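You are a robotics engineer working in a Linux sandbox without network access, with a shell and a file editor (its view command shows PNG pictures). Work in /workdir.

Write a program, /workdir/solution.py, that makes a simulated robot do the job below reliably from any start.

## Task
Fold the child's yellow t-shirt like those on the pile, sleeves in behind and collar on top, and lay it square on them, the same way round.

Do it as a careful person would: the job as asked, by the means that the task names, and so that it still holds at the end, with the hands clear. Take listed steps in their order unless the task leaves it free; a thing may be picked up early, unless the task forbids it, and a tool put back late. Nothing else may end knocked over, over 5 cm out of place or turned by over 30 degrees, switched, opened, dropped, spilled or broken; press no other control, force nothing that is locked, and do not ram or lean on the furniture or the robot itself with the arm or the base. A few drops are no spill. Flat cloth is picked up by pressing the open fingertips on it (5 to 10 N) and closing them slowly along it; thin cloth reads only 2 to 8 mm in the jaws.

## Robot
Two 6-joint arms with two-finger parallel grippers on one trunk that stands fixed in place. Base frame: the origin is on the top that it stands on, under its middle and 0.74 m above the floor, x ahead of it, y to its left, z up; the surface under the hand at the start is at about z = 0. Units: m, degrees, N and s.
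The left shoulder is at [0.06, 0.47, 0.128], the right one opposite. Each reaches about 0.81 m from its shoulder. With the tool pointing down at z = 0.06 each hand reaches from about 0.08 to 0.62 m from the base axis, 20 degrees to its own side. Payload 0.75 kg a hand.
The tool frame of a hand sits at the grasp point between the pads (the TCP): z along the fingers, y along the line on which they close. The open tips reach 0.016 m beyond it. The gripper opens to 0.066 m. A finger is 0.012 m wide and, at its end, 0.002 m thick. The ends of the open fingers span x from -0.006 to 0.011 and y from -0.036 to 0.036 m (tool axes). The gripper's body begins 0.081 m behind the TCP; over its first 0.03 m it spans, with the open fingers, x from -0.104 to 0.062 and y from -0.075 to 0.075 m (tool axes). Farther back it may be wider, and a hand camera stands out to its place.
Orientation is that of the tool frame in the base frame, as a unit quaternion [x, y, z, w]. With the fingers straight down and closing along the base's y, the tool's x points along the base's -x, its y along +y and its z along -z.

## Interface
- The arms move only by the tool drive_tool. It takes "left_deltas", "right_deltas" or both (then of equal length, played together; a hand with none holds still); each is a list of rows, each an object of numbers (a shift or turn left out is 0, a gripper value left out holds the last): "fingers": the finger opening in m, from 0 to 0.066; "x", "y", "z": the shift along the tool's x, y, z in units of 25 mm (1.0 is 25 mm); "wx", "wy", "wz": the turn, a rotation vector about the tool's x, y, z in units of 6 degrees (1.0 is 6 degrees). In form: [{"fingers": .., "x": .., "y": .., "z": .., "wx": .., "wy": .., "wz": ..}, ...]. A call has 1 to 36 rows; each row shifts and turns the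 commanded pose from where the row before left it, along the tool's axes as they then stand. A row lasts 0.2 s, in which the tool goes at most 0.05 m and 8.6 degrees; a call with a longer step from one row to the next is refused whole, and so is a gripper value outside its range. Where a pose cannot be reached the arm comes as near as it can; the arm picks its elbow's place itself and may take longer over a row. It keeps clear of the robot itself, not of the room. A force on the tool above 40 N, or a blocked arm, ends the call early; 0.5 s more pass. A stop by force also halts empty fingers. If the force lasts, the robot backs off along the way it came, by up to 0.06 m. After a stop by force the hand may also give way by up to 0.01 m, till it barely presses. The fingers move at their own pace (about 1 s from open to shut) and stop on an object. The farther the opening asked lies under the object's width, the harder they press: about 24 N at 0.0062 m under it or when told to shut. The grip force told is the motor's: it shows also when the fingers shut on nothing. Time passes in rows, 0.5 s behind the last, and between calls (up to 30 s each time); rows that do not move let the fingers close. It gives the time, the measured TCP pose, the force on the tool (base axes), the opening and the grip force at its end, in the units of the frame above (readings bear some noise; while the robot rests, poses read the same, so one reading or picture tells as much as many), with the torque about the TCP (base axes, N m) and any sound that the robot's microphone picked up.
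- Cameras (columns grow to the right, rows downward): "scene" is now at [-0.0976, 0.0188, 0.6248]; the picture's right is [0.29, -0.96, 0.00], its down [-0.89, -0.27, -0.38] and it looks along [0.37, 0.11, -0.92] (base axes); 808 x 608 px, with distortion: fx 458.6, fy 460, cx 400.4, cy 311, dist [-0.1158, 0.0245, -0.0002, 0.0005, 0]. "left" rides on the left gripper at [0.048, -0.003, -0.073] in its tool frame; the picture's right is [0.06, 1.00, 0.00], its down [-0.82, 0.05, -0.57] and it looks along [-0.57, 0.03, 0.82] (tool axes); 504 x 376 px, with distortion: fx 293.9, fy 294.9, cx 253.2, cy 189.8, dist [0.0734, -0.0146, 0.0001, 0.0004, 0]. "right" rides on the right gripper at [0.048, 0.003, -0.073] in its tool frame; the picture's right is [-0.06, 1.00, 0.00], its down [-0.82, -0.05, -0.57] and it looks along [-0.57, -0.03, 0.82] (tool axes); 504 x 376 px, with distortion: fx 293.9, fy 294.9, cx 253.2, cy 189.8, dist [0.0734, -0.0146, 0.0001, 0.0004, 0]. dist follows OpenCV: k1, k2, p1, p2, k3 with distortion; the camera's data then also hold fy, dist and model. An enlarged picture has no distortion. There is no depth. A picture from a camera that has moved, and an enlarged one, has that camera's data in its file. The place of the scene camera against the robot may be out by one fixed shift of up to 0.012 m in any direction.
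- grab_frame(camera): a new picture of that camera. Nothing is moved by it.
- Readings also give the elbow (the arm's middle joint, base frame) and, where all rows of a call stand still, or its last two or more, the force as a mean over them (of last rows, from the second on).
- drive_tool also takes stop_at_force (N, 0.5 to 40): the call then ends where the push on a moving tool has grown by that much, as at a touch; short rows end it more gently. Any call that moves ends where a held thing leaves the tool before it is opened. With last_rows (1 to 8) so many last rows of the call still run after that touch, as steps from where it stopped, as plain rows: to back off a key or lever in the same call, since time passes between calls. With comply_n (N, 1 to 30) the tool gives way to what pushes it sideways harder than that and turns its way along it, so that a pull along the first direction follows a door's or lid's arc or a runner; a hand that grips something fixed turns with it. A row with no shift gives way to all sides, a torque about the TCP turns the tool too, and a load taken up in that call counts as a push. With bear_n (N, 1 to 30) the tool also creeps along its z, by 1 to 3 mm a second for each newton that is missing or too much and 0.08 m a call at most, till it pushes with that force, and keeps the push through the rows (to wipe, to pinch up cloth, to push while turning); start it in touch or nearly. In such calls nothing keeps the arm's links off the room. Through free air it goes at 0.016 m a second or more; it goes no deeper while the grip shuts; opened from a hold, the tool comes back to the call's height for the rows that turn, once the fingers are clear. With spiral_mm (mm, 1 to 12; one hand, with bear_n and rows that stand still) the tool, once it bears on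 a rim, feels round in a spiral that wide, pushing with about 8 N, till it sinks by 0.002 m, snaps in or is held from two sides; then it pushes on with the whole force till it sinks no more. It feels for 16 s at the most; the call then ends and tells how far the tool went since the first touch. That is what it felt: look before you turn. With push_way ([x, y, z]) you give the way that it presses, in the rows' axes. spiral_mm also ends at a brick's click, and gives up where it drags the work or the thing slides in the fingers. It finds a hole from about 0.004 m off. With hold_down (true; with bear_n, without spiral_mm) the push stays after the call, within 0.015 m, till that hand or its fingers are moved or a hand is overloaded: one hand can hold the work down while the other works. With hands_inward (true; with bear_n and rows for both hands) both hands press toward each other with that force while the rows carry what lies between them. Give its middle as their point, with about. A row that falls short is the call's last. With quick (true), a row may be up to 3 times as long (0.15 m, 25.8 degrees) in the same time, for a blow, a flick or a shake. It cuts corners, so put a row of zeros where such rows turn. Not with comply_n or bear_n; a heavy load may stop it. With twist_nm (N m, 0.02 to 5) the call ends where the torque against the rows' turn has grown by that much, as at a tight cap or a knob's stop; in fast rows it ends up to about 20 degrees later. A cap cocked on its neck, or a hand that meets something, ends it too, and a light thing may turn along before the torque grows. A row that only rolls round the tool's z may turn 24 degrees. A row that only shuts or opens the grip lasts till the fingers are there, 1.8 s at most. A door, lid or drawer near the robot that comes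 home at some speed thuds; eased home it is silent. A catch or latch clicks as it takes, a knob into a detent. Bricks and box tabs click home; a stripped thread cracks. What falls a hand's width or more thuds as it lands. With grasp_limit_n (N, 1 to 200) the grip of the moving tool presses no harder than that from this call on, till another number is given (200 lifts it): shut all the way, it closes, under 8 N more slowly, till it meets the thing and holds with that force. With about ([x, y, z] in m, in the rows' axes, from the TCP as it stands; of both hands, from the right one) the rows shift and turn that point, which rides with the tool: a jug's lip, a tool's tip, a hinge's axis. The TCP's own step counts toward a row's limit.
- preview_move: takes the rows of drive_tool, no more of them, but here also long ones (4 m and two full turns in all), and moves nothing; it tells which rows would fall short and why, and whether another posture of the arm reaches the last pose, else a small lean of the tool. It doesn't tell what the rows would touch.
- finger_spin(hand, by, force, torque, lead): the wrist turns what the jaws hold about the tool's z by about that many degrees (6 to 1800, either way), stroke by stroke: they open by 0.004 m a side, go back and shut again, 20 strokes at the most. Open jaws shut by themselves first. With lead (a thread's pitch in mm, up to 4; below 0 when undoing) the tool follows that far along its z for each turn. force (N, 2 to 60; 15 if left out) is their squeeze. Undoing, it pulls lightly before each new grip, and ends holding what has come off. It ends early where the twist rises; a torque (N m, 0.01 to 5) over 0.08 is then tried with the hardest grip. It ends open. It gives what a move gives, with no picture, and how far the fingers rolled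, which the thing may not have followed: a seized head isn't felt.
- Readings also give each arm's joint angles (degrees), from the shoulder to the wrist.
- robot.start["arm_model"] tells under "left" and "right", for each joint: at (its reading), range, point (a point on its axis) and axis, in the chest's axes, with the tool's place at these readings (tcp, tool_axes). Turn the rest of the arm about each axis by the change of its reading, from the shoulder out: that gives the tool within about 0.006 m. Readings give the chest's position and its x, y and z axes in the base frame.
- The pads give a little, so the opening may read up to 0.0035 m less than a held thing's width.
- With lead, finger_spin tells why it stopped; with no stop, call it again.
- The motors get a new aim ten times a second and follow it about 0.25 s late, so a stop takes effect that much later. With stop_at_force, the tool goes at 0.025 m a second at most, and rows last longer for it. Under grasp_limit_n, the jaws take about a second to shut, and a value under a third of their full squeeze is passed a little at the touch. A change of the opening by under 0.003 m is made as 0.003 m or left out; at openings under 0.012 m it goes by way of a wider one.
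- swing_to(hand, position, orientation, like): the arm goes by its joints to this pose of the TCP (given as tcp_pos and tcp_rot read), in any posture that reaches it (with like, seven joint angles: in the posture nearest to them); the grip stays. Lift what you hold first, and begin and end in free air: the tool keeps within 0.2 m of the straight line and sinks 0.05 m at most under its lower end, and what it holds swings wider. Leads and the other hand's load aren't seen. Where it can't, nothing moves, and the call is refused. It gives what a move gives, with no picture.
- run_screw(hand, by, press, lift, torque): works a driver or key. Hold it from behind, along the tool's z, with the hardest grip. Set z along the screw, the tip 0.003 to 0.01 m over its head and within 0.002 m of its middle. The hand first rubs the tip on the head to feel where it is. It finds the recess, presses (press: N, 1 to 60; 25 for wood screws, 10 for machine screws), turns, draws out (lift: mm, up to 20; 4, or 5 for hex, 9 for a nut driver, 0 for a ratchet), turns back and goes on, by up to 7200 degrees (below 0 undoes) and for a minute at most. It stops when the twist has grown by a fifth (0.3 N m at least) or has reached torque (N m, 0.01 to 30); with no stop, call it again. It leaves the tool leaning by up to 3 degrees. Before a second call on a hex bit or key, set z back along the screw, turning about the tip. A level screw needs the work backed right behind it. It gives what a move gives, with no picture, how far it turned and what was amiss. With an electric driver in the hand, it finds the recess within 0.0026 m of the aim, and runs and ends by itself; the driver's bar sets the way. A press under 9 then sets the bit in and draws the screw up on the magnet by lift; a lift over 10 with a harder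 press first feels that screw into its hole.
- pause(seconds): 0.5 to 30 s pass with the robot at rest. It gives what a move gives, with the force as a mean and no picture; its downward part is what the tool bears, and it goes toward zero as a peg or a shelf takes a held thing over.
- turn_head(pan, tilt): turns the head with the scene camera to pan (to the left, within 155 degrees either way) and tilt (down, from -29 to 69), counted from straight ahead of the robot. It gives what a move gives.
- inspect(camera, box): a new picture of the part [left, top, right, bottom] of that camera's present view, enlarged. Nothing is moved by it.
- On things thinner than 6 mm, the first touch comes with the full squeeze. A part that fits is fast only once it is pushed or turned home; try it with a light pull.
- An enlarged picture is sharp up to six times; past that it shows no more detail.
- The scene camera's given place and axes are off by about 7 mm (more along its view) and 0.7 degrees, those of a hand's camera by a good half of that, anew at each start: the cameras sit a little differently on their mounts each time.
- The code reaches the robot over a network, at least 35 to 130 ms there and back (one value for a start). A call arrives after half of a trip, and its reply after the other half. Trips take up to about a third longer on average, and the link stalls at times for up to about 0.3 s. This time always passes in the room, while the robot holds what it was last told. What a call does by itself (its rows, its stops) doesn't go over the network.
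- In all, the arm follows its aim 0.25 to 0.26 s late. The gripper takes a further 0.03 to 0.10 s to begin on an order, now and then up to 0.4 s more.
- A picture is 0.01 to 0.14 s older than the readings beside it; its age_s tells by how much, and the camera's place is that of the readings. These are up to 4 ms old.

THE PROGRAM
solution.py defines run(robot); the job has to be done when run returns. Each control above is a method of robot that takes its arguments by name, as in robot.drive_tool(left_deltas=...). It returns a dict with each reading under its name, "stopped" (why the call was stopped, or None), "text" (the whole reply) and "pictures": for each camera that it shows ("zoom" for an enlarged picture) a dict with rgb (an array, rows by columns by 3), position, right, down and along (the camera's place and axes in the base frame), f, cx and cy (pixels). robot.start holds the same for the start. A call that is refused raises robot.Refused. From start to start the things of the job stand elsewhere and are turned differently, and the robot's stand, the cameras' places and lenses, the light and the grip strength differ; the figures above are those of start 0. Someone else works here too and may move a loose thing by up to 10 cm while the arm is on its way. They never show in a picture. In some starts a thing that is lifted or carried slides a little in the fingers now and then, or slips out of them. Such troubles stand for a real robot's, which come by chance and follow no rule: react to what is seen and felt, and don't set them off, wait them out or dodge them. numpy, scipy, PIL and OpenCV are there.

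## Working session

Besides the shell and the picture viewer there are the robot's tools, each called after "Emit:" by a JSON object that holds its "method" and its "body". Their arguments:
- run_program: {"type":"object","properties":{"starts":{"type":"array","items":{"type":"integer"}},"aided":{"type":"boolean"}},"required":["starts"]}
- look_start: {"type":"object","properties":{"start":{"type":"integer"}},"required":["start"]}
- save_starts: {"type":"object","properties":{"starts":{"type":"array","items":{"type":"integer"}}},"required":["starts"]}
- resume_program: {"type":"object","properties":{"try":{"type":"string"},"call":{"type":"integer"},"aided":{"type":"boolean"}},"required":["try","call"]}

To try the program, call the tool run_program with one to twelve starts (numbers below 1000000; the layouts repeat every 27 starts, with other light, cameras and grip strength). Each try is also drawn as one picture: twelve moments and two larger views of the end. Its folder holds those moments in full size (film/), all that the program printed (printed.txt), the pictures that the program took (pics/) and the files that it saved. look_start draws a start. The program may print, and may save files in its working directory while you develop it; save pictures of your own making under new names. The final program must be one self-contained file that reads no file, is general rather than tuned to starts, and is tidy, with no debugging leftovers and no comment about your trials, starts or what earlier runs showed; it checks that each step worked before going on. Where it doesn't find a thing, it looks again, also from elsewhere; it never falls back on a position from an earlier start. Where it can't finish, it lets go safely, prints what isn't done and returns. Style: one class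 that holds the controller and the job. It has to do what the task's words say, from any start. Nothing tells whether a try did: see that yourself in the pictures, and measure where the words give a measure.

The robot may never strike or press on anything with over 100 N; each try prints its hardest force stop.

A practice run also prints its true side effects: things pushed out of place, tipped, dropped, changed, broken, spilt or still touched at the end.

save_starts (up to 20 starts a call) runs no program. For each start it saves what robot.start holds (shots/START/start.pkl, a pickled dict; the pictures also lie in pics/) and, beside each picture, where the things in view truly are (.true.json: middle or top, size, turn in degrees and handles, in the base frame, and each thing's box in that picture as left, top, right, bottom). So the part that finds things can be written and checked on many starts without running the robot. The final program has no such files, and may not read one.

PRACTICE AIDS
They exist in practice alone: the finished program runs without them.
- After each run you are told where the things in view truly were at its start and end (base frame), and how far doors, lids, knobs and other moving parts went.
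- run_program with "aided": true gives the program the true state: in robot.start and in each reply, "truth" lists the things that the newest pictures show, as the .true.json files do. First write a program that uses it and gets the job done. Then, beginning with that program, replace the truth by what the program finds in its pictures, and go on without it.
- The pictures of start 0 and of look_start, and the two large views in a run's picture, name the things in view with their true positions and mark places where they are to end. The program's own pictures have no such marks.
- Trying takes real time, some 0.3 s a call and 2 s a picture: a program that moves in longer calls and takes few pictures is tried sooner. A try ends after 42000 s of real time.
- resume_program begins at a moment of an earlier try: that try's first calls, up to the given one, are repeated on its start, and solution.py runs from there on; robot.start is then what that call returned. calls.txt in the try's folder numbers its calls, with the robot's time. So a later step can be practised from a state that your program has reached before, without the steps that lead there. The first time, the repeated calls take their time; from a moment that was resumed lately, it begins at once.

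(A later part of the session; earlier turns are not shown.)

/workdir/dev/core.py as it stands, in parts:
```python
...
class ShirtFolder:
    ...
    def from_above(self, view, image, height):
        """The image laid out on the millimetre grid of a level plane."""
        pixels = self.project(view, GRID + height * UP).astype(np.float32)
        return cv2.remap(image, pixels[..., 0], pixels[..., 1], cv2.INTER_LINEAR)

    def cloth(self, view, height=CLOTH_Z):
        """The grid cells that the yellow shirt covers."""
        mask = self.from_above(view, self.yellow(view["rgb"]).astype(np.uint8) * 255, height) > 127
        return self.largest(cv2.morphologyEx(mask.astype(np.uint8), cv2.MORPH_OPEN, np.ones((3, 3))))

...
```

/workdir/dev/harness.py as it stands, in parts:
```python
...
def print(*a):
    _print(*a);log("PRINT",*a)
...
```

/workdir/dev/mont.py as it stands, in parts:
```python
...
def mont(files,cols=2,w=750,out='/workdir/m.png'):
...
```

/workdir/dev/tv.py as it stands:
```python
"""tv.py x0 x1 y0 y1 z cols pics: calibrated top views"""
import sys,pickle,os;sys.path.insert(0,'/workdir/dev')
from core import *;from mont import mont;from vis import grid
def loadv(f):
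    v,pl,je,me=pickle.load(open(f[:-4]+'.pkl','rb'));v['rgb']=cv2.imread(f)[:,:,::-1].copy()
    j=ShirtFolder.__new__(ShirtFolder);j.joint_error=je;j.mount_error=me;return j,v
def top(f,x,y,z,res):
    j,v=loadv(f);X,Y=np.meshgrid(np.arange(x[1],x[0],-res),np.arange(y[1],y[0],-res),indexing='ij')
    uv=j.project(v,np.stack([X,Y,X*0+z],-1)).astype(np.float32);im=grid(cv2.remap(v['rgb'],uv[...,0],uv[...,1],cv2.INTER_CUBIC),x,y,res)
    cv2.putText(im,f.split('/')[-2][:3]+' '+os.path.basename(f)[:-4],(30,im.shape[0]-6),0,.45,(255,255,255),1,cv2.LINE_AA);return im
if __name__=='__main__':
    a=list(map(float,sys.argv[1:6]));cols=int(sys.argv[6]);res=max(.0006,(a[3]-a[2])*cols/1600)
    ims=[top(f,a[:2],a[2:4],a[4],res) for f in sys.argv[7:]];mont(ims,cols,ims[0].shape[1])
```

View /workdir/m.png

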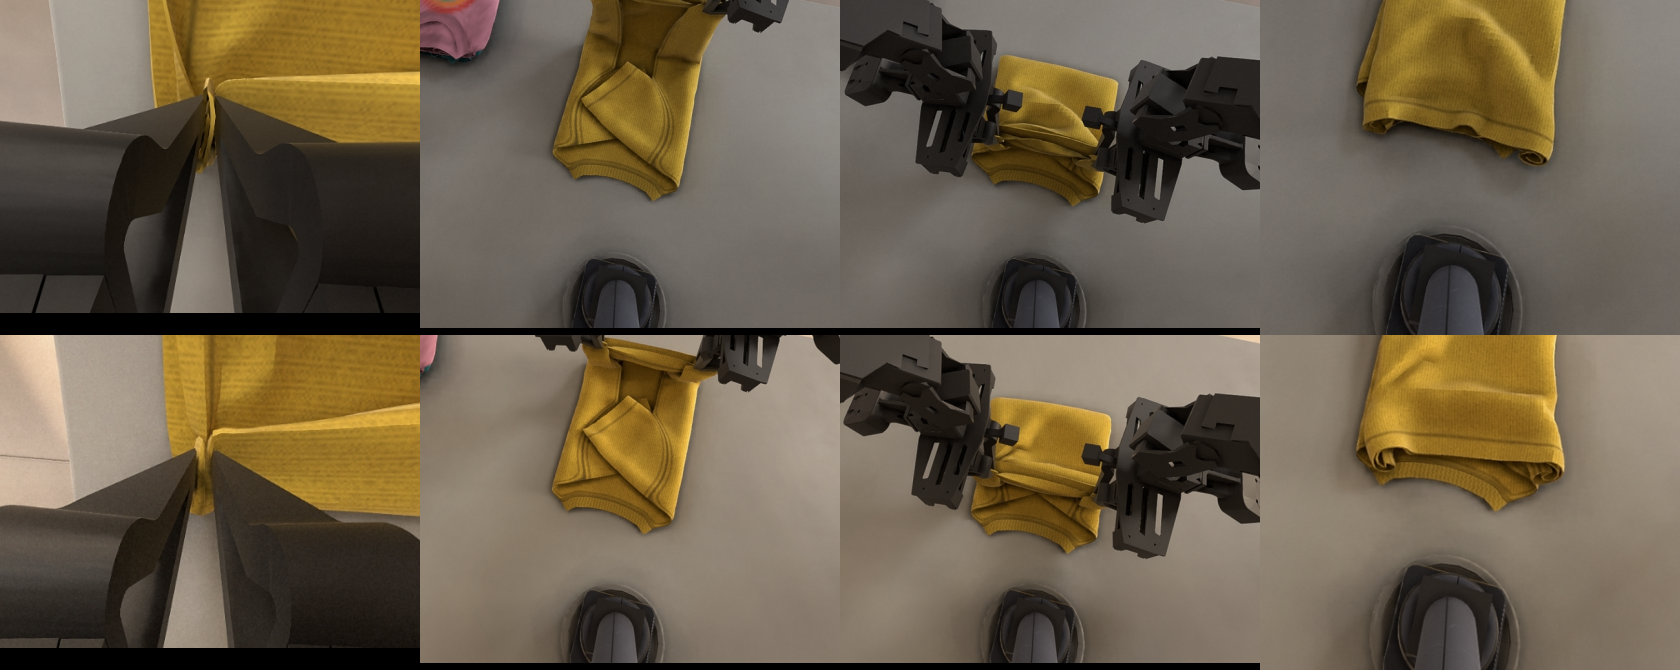

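```bash
cd /workdir/dev; cat > t10.py <<'E'
from tv import *
import glob,json
np.set_printoptions(suppress=True,precision=1,linewidth=170)
ims=[];ms=[]
for s in range(10):
    d=f'../runs/014_start{s}/';j,_=loadv(glob.glob(d+'p17*png')[0]);_,v=loadv(d+'p01_run_s.png')
    sh=j.cloth(v);top_=j.from_above(v,cv2.GaussianBlur(v['rgb'],(0,0),.8),.035).astype(float)
    flat=j.from_above(v,v['rgb'],0).astype(float)
    ring=(cv2.dilate(sh.astype(np.uint8),np.ones((41,41)))>0)&~(cv2.dilate(sh.astype(np.uint8),np.ones((15,15)))>0)
    table=np.median(flat[ring],0);w=(top_+4)/(table+4);ch=1-w.min(2)/w.max(2)
    print(s,table)
    ims.append(np.ascontiguousarray(top_[50:550,600:1080][::-1,::-1,::-1].astype(np.uint8)));ms.append(cv2.applyColorMap(np.clip(ch*500,0,255).astype(np.uint8)[50:550,600:1080][::-1,::-1],cv2.COLORMAP_JET))
mont(ims[:5]+ms[:5]+ims[5:]+ms[5:],5,300)
E
python3 t10.py
```

```text
0 [104. 102.  97.]
1 [108. 105. 101.]
2 [103.  98.  93.]
3 [119. 116. 112.]
4 [92. 90. 86.]
5 [117. 123. 125.]
6 [130. 119. 105.]
7 [ 97. 100.  96.]
8 [143. 133. 122.]
9 [123. 122. 116.]
```

View /workdir/m.png

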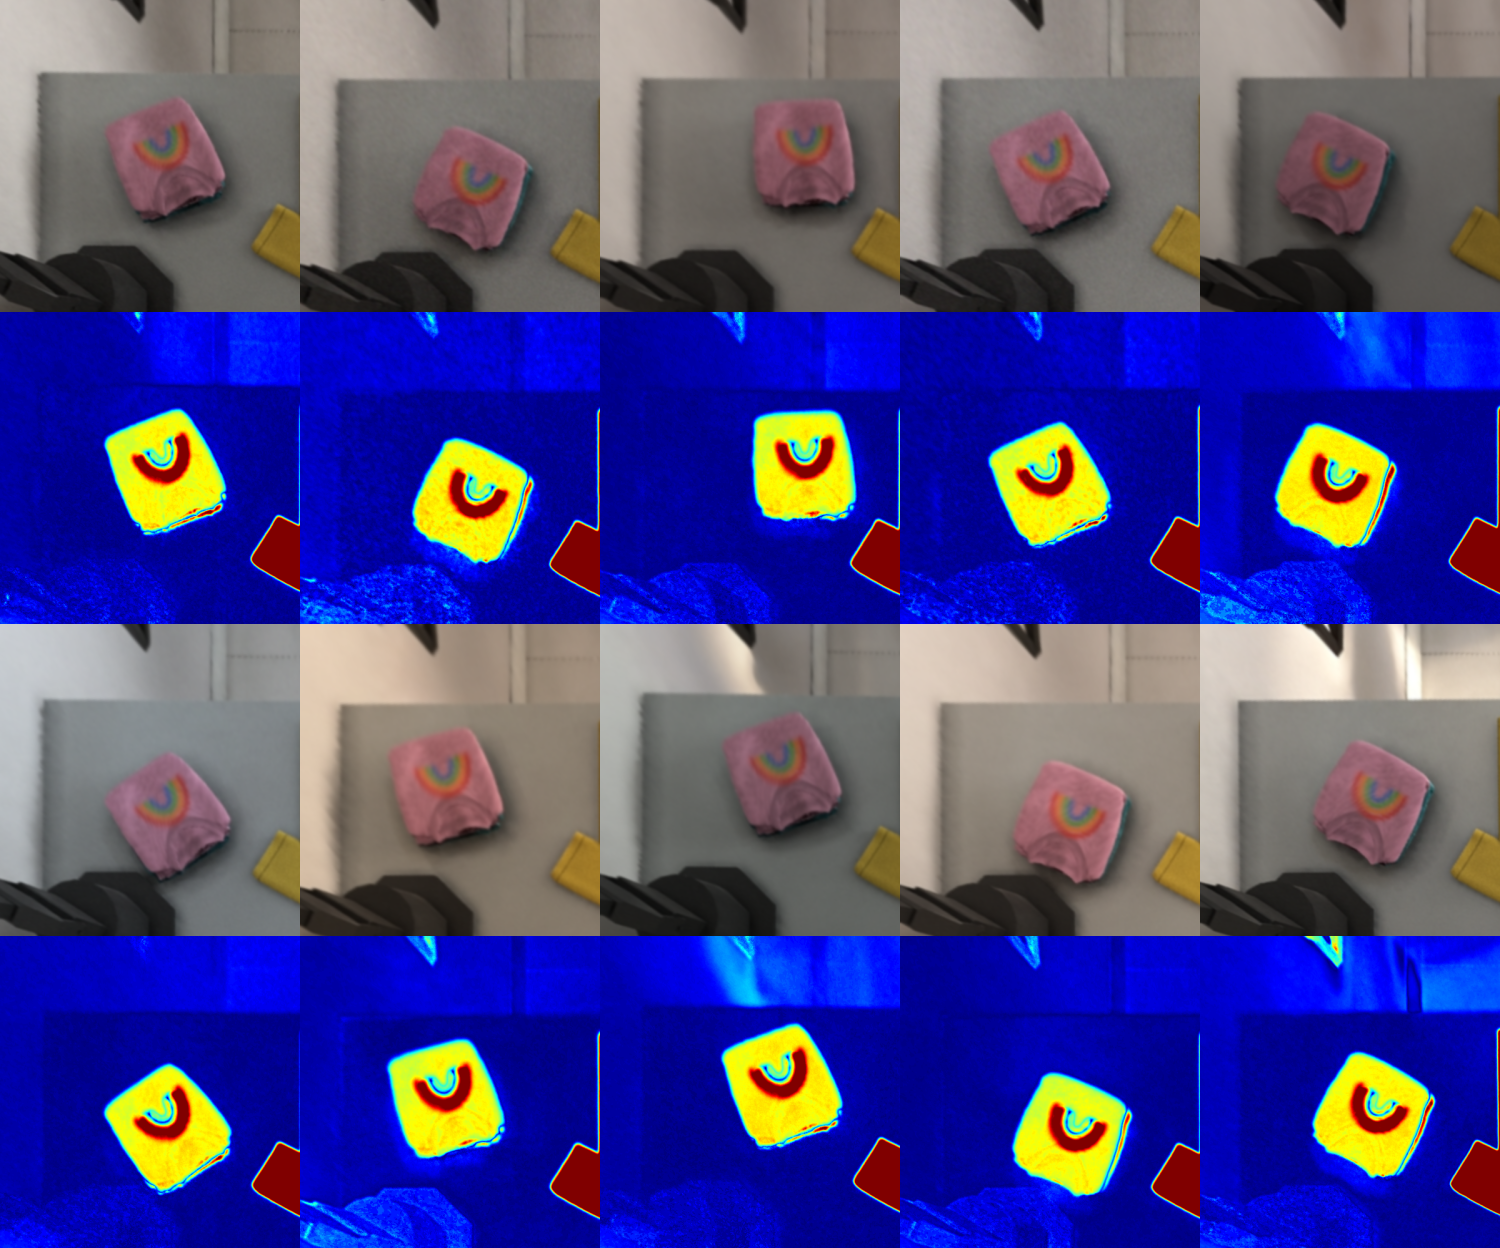

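```bash
cd /workdir; ls; ls dev; ls runs | tail -30; cat dev/core.py
```

```text
c.png
dev
m.png
pics
runs
shots
solution.py
start0
cal.py
core.py
e2.py
e3.py
e4.py
e5.py
e6.py
e7.py
e8.py
f1.py
f2.py
f3.py
g1.py
harness.py
kin.py
lib.py
mk.py
mk.sh
mont.py
t1.py
t10.py
t2.py
t3.py
t4.py
t5.py
t6.py
t7.py
t8.py
t9.py
tv.py
vis.py
010_start0
010_start1
010_start2
011_start0
011_start1
011_start2
012_start0
012_start1
012_start2
012_start3
012_start4
012_start5
013_start0
013_start1
013_start2
013_start3
013_start4
013_start5
013_start6
013_start7
014_start0
014_start1
014_start2
014_start3
014_start4
014_start5
014_start6
014_start7
014_start8
014_start9
"""Folds the yellow t-shirt like those on the pile and lays it square on top of them."""
import cv2
import numpy as np
from scipy.ndimage import map_coordinates
from scipy.optimize import least_squares
from scipy.spatial.transform import Rotation

HANDS = ("left", "right")
UP = np.array([0.0, 0.0, 1.0])
TIP = np.array([0.0, 0.0, 0.016])       # fingertips in the tool frame
OPEN = 0.066
CLOTH_Z = 0.002                         # height of flat cloth on the table
GRID = np.stack(np.meshgrid(np.arange(0.0, 0.6, 0.001), np.arange(-0.45, 0.65, 0.001), 0.0,
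                            indexing="ij"), -1)[:, :, 0]


def heading(degrees):
    return np.array([np.cos(np.radians(degrees)), np.sin(np.radians(degrees)), 0.0])


def bearing(vector):
    return np.degrees(np.arctan2(vector[1], vector[0]))


def turn(rotvec):
    return cv2.Rodrigues(np.asarray(rotvec, float))[0]


def rotvec(matrix):
    return Rotation.from_matrix(matrix).as_rotvec()


def fingers_down(yaw, tilt=0.0, toward=0.0):
    """Tool axes: the hand camera faces the heading yaw, the fingers lean by tilt to the heading toward."""
    return turn(np.radians(tilt) * heading(toward - 90)) @ turn(np.radians(yaw) * UP) @ np.diag([-1.0, 1.0, -1.0])


class ShirtFolder:
    """Poses are the true ones of the point between the fingertips, as (position, axes)."""

    def __init__(self, robot):
        self.robot = robot
        self.state = robot.start
        self.model = robot.start["arm_model"]
        self.chest = np.array(robot.start["chest position"], float)
        self.joint_error = {hand: np.zeros(7) for hand in HANDS}
        self.mount_error = {camera: np.zeros(6) for camera in HANDS + ("scene",)}
        self.command, self.goal, self.trim = {}, {}, {}
        for hand in HANDS:
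            self.resync(hand)

    # ---------------------------------------------------------------- kinematics

    def joints(self, hand):
        return np.radians(self.state[hand + "_joint angles"])

    def chain(self, hand, joints):
        """The tool's pose, and a point and the axis of each joint, at these joint angles."""
        model = self.model[hand]
        axes, shift = np.eye(3), self.chest
        hinges = []
        for angle, point, axis in zip(joints - np.radians(model["at"]), np.array(model["point"]), np.array(model["axis"])):
            hinges.append((axes @ point + shift, axes @ axis))
            step = turn(angle * axis)
            shift, axes = shift + axes @ (point - step @ point), axes @ step
        return axes @ model["tcp"] + shift, axes @ np.transpose(model["tool_axes"]), np.array(hinges)

    @staticmethod
    def displacement(hinges, angles):
        """The rigid motion that the hand makes when the joints turn on by these angles."""
        axes, shift = np.eye(3), np.zeros(3)
        for (point, axis), angle in zip(hinges, angles):
            step = turn(angle * axis)
            shift, axes = shift + axes @ (point - step @ point), axes @ step
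        return shift, axes

    def solve(self, hand, position, axes, joints):
        """Joint angles near the given ones for a pose of the tool."""
        for _ in range(6):
            at, turned, hinges = self.chain(hand, joints)
            miss = np.r_[position - at, 0.2 * rotvec(axes @ turned.T)]
            slope = np.c_[np.cross(hinges[:, 1], at - hinges[:, 0]), 0.2 * hinges[:, 1]]
            joints = joints + slope @ np.linalg.solve(slope.T @ slope + 1e-4 * np.eye(6), miss)
        return joints

    def reading(self, hand):
        return np.array(self.state[hand + "_tcp_pos"]), Rotation.from_quat(self.state[hand + "_tcp_rot"]).as_matrix()

    def pose(self, hand):
        position, axes = self.reading(hand)
        shift, turned = self.displacement(self.chain(hand, self.joints(hand))[2], self.joint_error[hand])
        return turned @ (position + axes @ TIP) + shift, turned @ axes

    def resync(self, hand):
        self.command[hand], self.goal[hand], self.trim[hand] = self.reading(hand), self.pose(hand), np.zeros(3)

    # ---------------------------------------------------------------- motion

    def follow(self, paths):
        """Plays a list of (position, axes, opening) for each hand, one row each."""
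        count = max(map(len, paths.values()))
        for first in range(0, count, 36):
            rows = {}
            for hand, path in paths.items():
                joints = self.joints(hand) + self.joint_error[hand]
                rows[hand + "_deltas"] = []
                for index in range(first, min(count, first + 36)):
                    position, axes, opening = path[min(index, len(path) - 1)]
                    self.goal[hand] = position, axes
                    position = position + self.trim[hand] - axes @ TIP
                    joints = self.solve(hand, position, axes, joints)
                    shift, turned = self.displacement(self.chain(hand, joints)[2], -self.joint_error[hand])
                    before, self.command[hand] = self.command[hand], (turned @ position + shift, turned @ axes)
                    step = np.r_[before[1].T @ (self.command[hand][0] - before[0]) / 0.025,
                                 np.degrees(rotvec(before[1].T @ self.command[hand][1])) / 6]
                    row = dict(zip(("x", "y", "z", "wx", "wy", "wz"), step.round(5).tolist()))
                    if opening is not None:
                        row["fingers"] = round(float(opening), 5)
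                    rows[hand + "_deltas"].append(row)
            self.state = self.robot.drive_tool(**rows)
            if self.state["stopped"] or "out of reach" in self.state["text"]:
                for hand in paths:
                    self.resync(hand)
                return False
        return True

    def move(self, goals, step=0.035):
        """Takes each hand straight to its (position, axes, opening); None keeps the axes or the opening."""
        spans = {}
        for hand, (position, axes, _) in goals.items():
            start, turned = self.goal[hand]
            spans[hand] = position - start, np.zeros(3) if axes is None else rotvec(axes @ turned.T)
        count = max(int(max(np.linalg.norm(shift) / step, np.degrees(np.linalg.norm(swing)) / 6.5)) + 1
                    for shift, swing in spans.values())
        return self.follow({hand: [(self.goal[hand][0] + shift * part, turn(swing * part) @ self.goal[hand][1], goals[hand][2])
                                   for part in np.arange(1, count + 1) / count]
                            for hand, (shift, swing) in spans.items()})

    def settle(self, hands, weights=(1.0, 1.0, 1.0)):
        """Takes out what friction in the joints leaves between the goal and the hand."""
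        for _ in range(2):
            misses = {hand: (self.goal[hand][0] - self.pose(hand)[0]) * weights for hand in hands}
            misses = {hand: miss for hand, miss in misses.items() if np.linalg.norm(miss) > 0.0025}
            if not misses:
                return
            for hand, miss in misses.items():
                self.trim[hand] = np.clip(self.trim[hand] + 0.8 * miss, -0.015, 0.015)
            self.follow({hand: [(*self.goal[hand], None)] for hand in misses})

    def park(self, hands=HANDS):
        """Takes the hands up and aside, out of the scene camera's view of the work."""
        goals = {}
        for hand in hands:
            side = 1 if hand == "left" else -1
            self.trim[hand] = np.zeros(3)
            goals[hand] = np.array([0.33, side * 0.30, 0.24]), fingers_down(-35 * side), OPEN
        self.move(goals, 0.04)

    # ---------------------------------------------------------------- cameras

    def picture(self, camera, box=None):
        """A picture with the camera's place as the robot gives it."""
        reply = self.robot.inspect(camera=camera, box=box) if box else self.robot.grab_frame(camera=camera)
        shot = next(iter(reply["pictures"].values()))
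        lens = np.array([[shot["f"], 0, shot["cx"]], [0, shot.get("fy", shot["f"]), shot["cy"]], [0, 0, 1]])
        axes = Rotation.from_matrix(np.transpose([shot["right"], shot["down"], shot["along"]])).as_matrix()
        hinges = self.chain(camera, self.joints(camera))[2] if camera in HANDS else None
        return dict(camera=camera, rgb=shot["rgb"], lens=lens, dist=np.array(shot.get("dist", np.zeros(5)), float),
                    given=(np.array(shot["position"]), axes), hinges=hinges)

    def place(self, view):
        """The true position and axes of the camera that took the picture."""
        position, axes = view["given"]
        error = self.mount_error[view["camera"]]
        position, axes = position + axes @ error[3:], axes @ turn(error[:3])
        if view["hinges"] is None:
            return position, axes
        shift, turned = self.displacement(view["hinges"], self.joint_error[view["camera"]])
        return turned @ position + shift, turned @ axes

    def project(self, view, points):
        position, axes = self.place(view)
        local = (points - position) @ axes
        flat = local[..., :2] / np.maximum(local[..., 2:], 1e-6)
        square = np.minimum((flat ** 2).sum(-1, keepdims=True), 2.0)
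        flat = flat * (1 + view["dist"][0] * square + view["dist"][1] * square ** 2)
        return flat * np.diag(view["lens"])[:2] + view["lens"][:2, 2]

    @staticmethod
    def rays(view, pixels):
        flat = cv2.undistortPoints(pixels.astype(float)[:, None], view["lens"], view["dist"])[:, 0]
        return np.c_[flat, np.ones(len(flat))]

    def meet(self, view, rays, height):
        """Where rays of the camera meet a level plane."""
        position, axes = self.place(view)
        rays = rays @ axes.T
        return position + rays * ((height - position[2]) / rays[:, 2:])

    def close_up(self, points, margin=0.05):
        """An enlarged scene picture of the surroundings of these points."""
        low, high = points.min(0) - margin, points.max(0) + margin
        pixels = self.project(self.overview, np.array([[x, y, 0] for x in (low[0], high[0]) for y in (low[1], high[1])]))
        size = self.overview["rgb"].shape[1::-1]
        return self.picture("scene", np.r_[pixels.min(0).clip(0, size), pixels.max(0).clip(0, size)].astype(int).tolist())

    @staticmethod
    def largest(mask):
        count, labels, stats, _ = cv2.connectedComponentsWithStats(mask.astype(np.uint8))
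        return labels == (1 + np.argmax(stats[1:, cv2.CC_STAT_AREA]) if count > 1 else -1)

    @staticmethod
    def yellow(rgb):
        hue, saturation, value = cv2.split(cv2.cvtColor(cv2.GaussianBlur(rgb, (0, 0), 0.7), cv2.COLOR_RGB2HSV))
        return (hue > 14) & (hue < 36) & (saturation > 120) & (value > 40)

    def from_above(self, view, image, height):
        """The image laid out on the millimetre grid of a level plane."""
        pixels = self.project(view, GRID + height * UP).astype(np.float32)
        return cv2.remap(image, pixels[..., 0], pixels[..., 1], cv2.INTER_LINEAR)

    def cloth(self, view, height=CLOTH_Z):
        """The grid cells that the yellow shirt covers."""
        mask = self.from_above(view, self.yellow(view["rgb"]).astype(np.uint8) * 255, height) > 127
        return self.largest(cv2.morphologyEx(mask.astype(np.uint8), cv2.MORPH_OPEN, np.ones((3, 3))))

    # ---------------------------------------------------------------- calibration

    def outline(self, view):
        """Rays to the shirt's edge in a hand camera's picture, but for where fingers hide it."""
        mask = self.largest(self.yellow(view["rgb"]))
        if mask.mean() < 0.02:
            return np.zeros((0, 3))
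        value = view["rgb"].max(2)
        hidden = cv2.dilate((value < 0.55 * np.median(value[mask])).astype(np.uint8), np.ones((9, 9)))
        hidden[:4], hidden[-4:], hidden[:, :4], hidden[:, -4:] = 1, 1, 1, 1
        edge = max(cv2.findContours(mask.astype(np.uint8), cv2.RETR_EXTERNAL, cv2.CHAIN_APPROX_NONE)[0], key=len)[::6, 0]
        edge = edge[hidden[edge[:, 1], edge[:, 0]] == 0]
        if len(edge) == 0:
            return np.zeros((0, 3))
        rays = self.rays(view, edge)
        return rays[(rays @ view["given"][1][2]) / np.linalg.norm(rays, axis=1) < -0.4]

    def fit_errors(self, scene, views):
        """Joint and camera errors that make all pictures agree on the shirt's edge; gives the misfit left."""
        mask = cv2.morphologyEx(self.largest(self.yellow(scene["rgb"])).astype(np.uint8), cv2.MORPH_CLOSE, np.ones((5, 5)))
        distance = cv2.distanceTransform(1 - mask, cv2.DIST_L2, 5) - cv2.distanceTransform(mask, cv2.DIST_L2, 5)
        distance = cv2.GaussianBlur(distance, (0, 0), 1.5).astype(float) * 1.15 * scene["given"][0][2] / scene["lens"][0, 0]
        outlines = [self.outline(view) for view in views]
        arm = np.r_[np.radians([1.5, 1.0, 0.01, 1.0, 3.0, 1.5, 2.0]), np.radians([0.3] * 3), [0.003] * 3]
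        spread = np.r_[arm, arm, np.radians([0.5] * 3), [0.008] * 3]

        def misfit(errors):
            parts = np.split(errors * spread, [7, 13, 20, 26])
            self.joint_error = dict(left=parts[0], right=parts[2])
            self.mount_error = dict(left=parts[1], right=parts[3], scene=parts[4])
            points = np.vstack([self.meet(view, rays, CLOTH_Z) for view, rays in zip(views, outlines)])
            return map_coordinates(distance, self.project(scene, points).T[::-1], order=1, mode="nearest")

        def cost(errors, reach):
            miss = misfit(errors) / reach
            return np.r_[np.sign(miss) * np.sqrt(np.log1p(miss ** 2)) * reach / 0.006, errors]

        errors = np.zeros(len(spread))
        for reach in (0.02, 0.006, 0.002):
            errors = least_squares(cost, errors, args=(reach,), max_nfev=12).x
        return np.median(np.abs(misfit(errors)))

    # ---------------------------------------------------------------- the shirt

    def measure_shirt(self, mask):
        """Axes, ends and sleeve tips of the shirt as it lies open, or None if the shape is no such shirt."""
        points = GRID[mask]
        if len(points) < 30000:
            return None
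        centre, sample = points.mean(0), points[::37]

        def symmetry(angle):
            across = heading(angle + 90)
            mirrored = sample - 2 * np.outer((sample - centre) @ across, across)
            return map_coordinates(mask.astype(np.float32), ((mirrored - GRID[0, 0]) * 1000).T[:2], order=1).mean()

        angle = max(np.arange(0, 180, 3.0), key=symmetry)
        angle = max(angle + np.arange(-3, 3, 0.2), key=symmetry)
        if symmetry(angle) < 0.9:
            return None
        along, across = heading(angle), heading(angle + 90)
        if (points[np.argmax(np.abs((points - centre) @ across))] - centre) @ along > 0:
            along, across = -along, -across
        u, v = (points - centre) @ along, (points - centre) @ across
        return dict(collar=centre + u.min() * along, along=along, across=across,
                    length=np.percentile(u, 99.9) - u.min(),
                    half_width=np.percentile(np.abs(v[u > 0.6 * u.max()]), 99.5),
                    tips={side: points[np.argmax(side * v - 0.27 * u)] for side in (1, -1)})

    def calibrate(self):
        """Shows the shirt to both hand cameras from several postures, and fits the arms' errors to that."""
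        # shift from the shirt's middle (ahead, to the hand's own side, up), yaw, tilt, toward
        postures = [((0.13, 0.11, 0.10), 0, 0, 0), ((-0.03, 0.13, 0.12), 60, 0, 0), ((-0.01, 0.14, 0.15), -90, 0, 0),
                    ((0.13, 0.12, 0.06), -90, 15, -90), ((0.05, 0.06, 0.07), -90, 30, 180),
                    ((-0.06, -0.10, 0.08), -90, 35, -90), ((-0.07, -0.16, 0.05), -90, 40, -90)]
        cloth = GRID[self.cloth(self.overview)]
        scene, views = self.close_up(cloth), []
        for hand, side in zip(HANDS, (1, -1)):
            for shift, yaw, tilt, toward in postures:
                position = cloth.mean(0) + np.multiply(shift, [1, side, 1])
                self.move({hand: (position, fingers_down(side * yaw, tilt, side * toward), OPEN)}, 0.04)
                views.append(self.picture(hand))
            self.move({hand: (position + 0.1 * UP, None, None)})
            self.park([hand])
        misfit = self.fit_errors(scene, views)
        for hand in HANDS:
            self.goal[hand] = self.pose(hand)
        return misfit

    def press(self, hands, force=5.0):
        """Lowers the fingertips from just over the table till they bear on it with about this force."""
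        for _ in range(5):
            missing = {hand: force + 3 - self.state[hand + "_ft_force"][2] for hand in hands}
            deeper = {hand: (self.goal[hand][0] - UP * min(0.0015 * miss, 0.007), None, None)
                      for hand, miss in missing.items() if miss > 1.2}
            if not deeper:
                return
            self.move(deeper)

    def shut(self, hands, steps=3):
        """Closes the fingers slowly; tells whether all of the hands hold cloth."""
        self.follow({hand: [(*self.goal[hand], opening) for opening in
                            [*np.linspace(self.state[hand + "_opening"], 0.014, steps)[1:], 0.0]] for hand in hands})
        return all(map(self.holds, hands))

    def holds(self, hand):
        return self.state[hand + "_opening"] > 0.0007

    def edges(self, mask, side, stations):
        """How far the cloth reaches to one side of the shirt's middle line, at distances from the collar."""
        offset = GRID[mask] - self.shirt["collar"]
        u, v = offset @ self.shirt["along"], side * offset @ self.shirt["across"]
        return np.array([v[np.abs(u - station) < 0.004].max(initial=0) for station in stations])

    @staticmethod
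    def arch(start, end, height, rows, bulge=np.zeros(3)):
        """Points of an arched path, with the part of the way that each has come."""
        parts = np.linspace(0, 1, rows + 1)[1:]
        parts = (parts + (1 - np.cos(np.pi * parts)) / 2) / 2
        lift = UP * (height - (start[2] + end[2]) / 2) + bulge
        return [(start + (end - start) * part + lift * np.sin(np.pi * part), part) for part in parts]

    def look(self):
        return self.close_up(np.array([[.06, -.16, 0], [.44, .2, 0]]), .03)

    def fold_side(self, side):
        hand = "right" if side > 0 else "left"
        along, out = self.shirt["along"], side * self.shirt["across"]
        yaw = bearing(out)
        way, tip = heading(yaw + 15 * side), self.shirt["tips"][side]

        def lean(tilt):
            return fingers_down(yaw, tilt, yaw)

        self.move({hand: (tip - 0.008 * way + 0.1 * UP, lean(40), 0.03)}, 0.04)
        self.move({hand: (tip - 0.008 * way + 0.05 * UP, None, None)}, 0.025)
        near = GRID[self.cloth(self.picture(hand))]
        near = near[np.linalg.norm(near - tip, axis=1) < 0.04]
        grip = near[np.argmax(near @ way)] - 0.008 * way
        self.trim[hand] = (self.goal[hand][0] - self.pose(hand)[0]) * [1, 1, 0]
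        self.move({hand: (grip + 0.025 * UP, None, None)}, 0.015)
        self.move({hand: (grip - 0.004 * UP, None, None)}, 0.01)
        self.press([hand])
        self.shut([hand], 1)
        self.trim[hand] = np.zeros(3)
        end = grip - 0.192 * out - 0.002 * along
        self.follow({hand: [(point, lean(40 + 20 * part), 0.0)
                            for point, part in self.arch(grip + 0.008 * UP, end + 0.035 * UP, 0.1, 14, 0.02 * along)]})
        self.move({hand: (end + 0.035 * UP, None, OPEN)})
        self.move({hand: (end + 0.075 * UP, lean(35), None)}, 0.02)
        self.move({hand: (end + 0.065 * UP + 0.04 * out, None, 0.02)}, 0.02)
        self.move({hand: (end + 0.023 * UP + 0.03 * out, None, None)}, 0.02)
        self.move({hand: (end + 0.023 * UP - 0.06 * out, None, None)}, 0.015)
        self.move({hand: (end + 0.09 * UP - 0.06 * out, lean(15), None)}, 0.025)
        self.park([hand])
```

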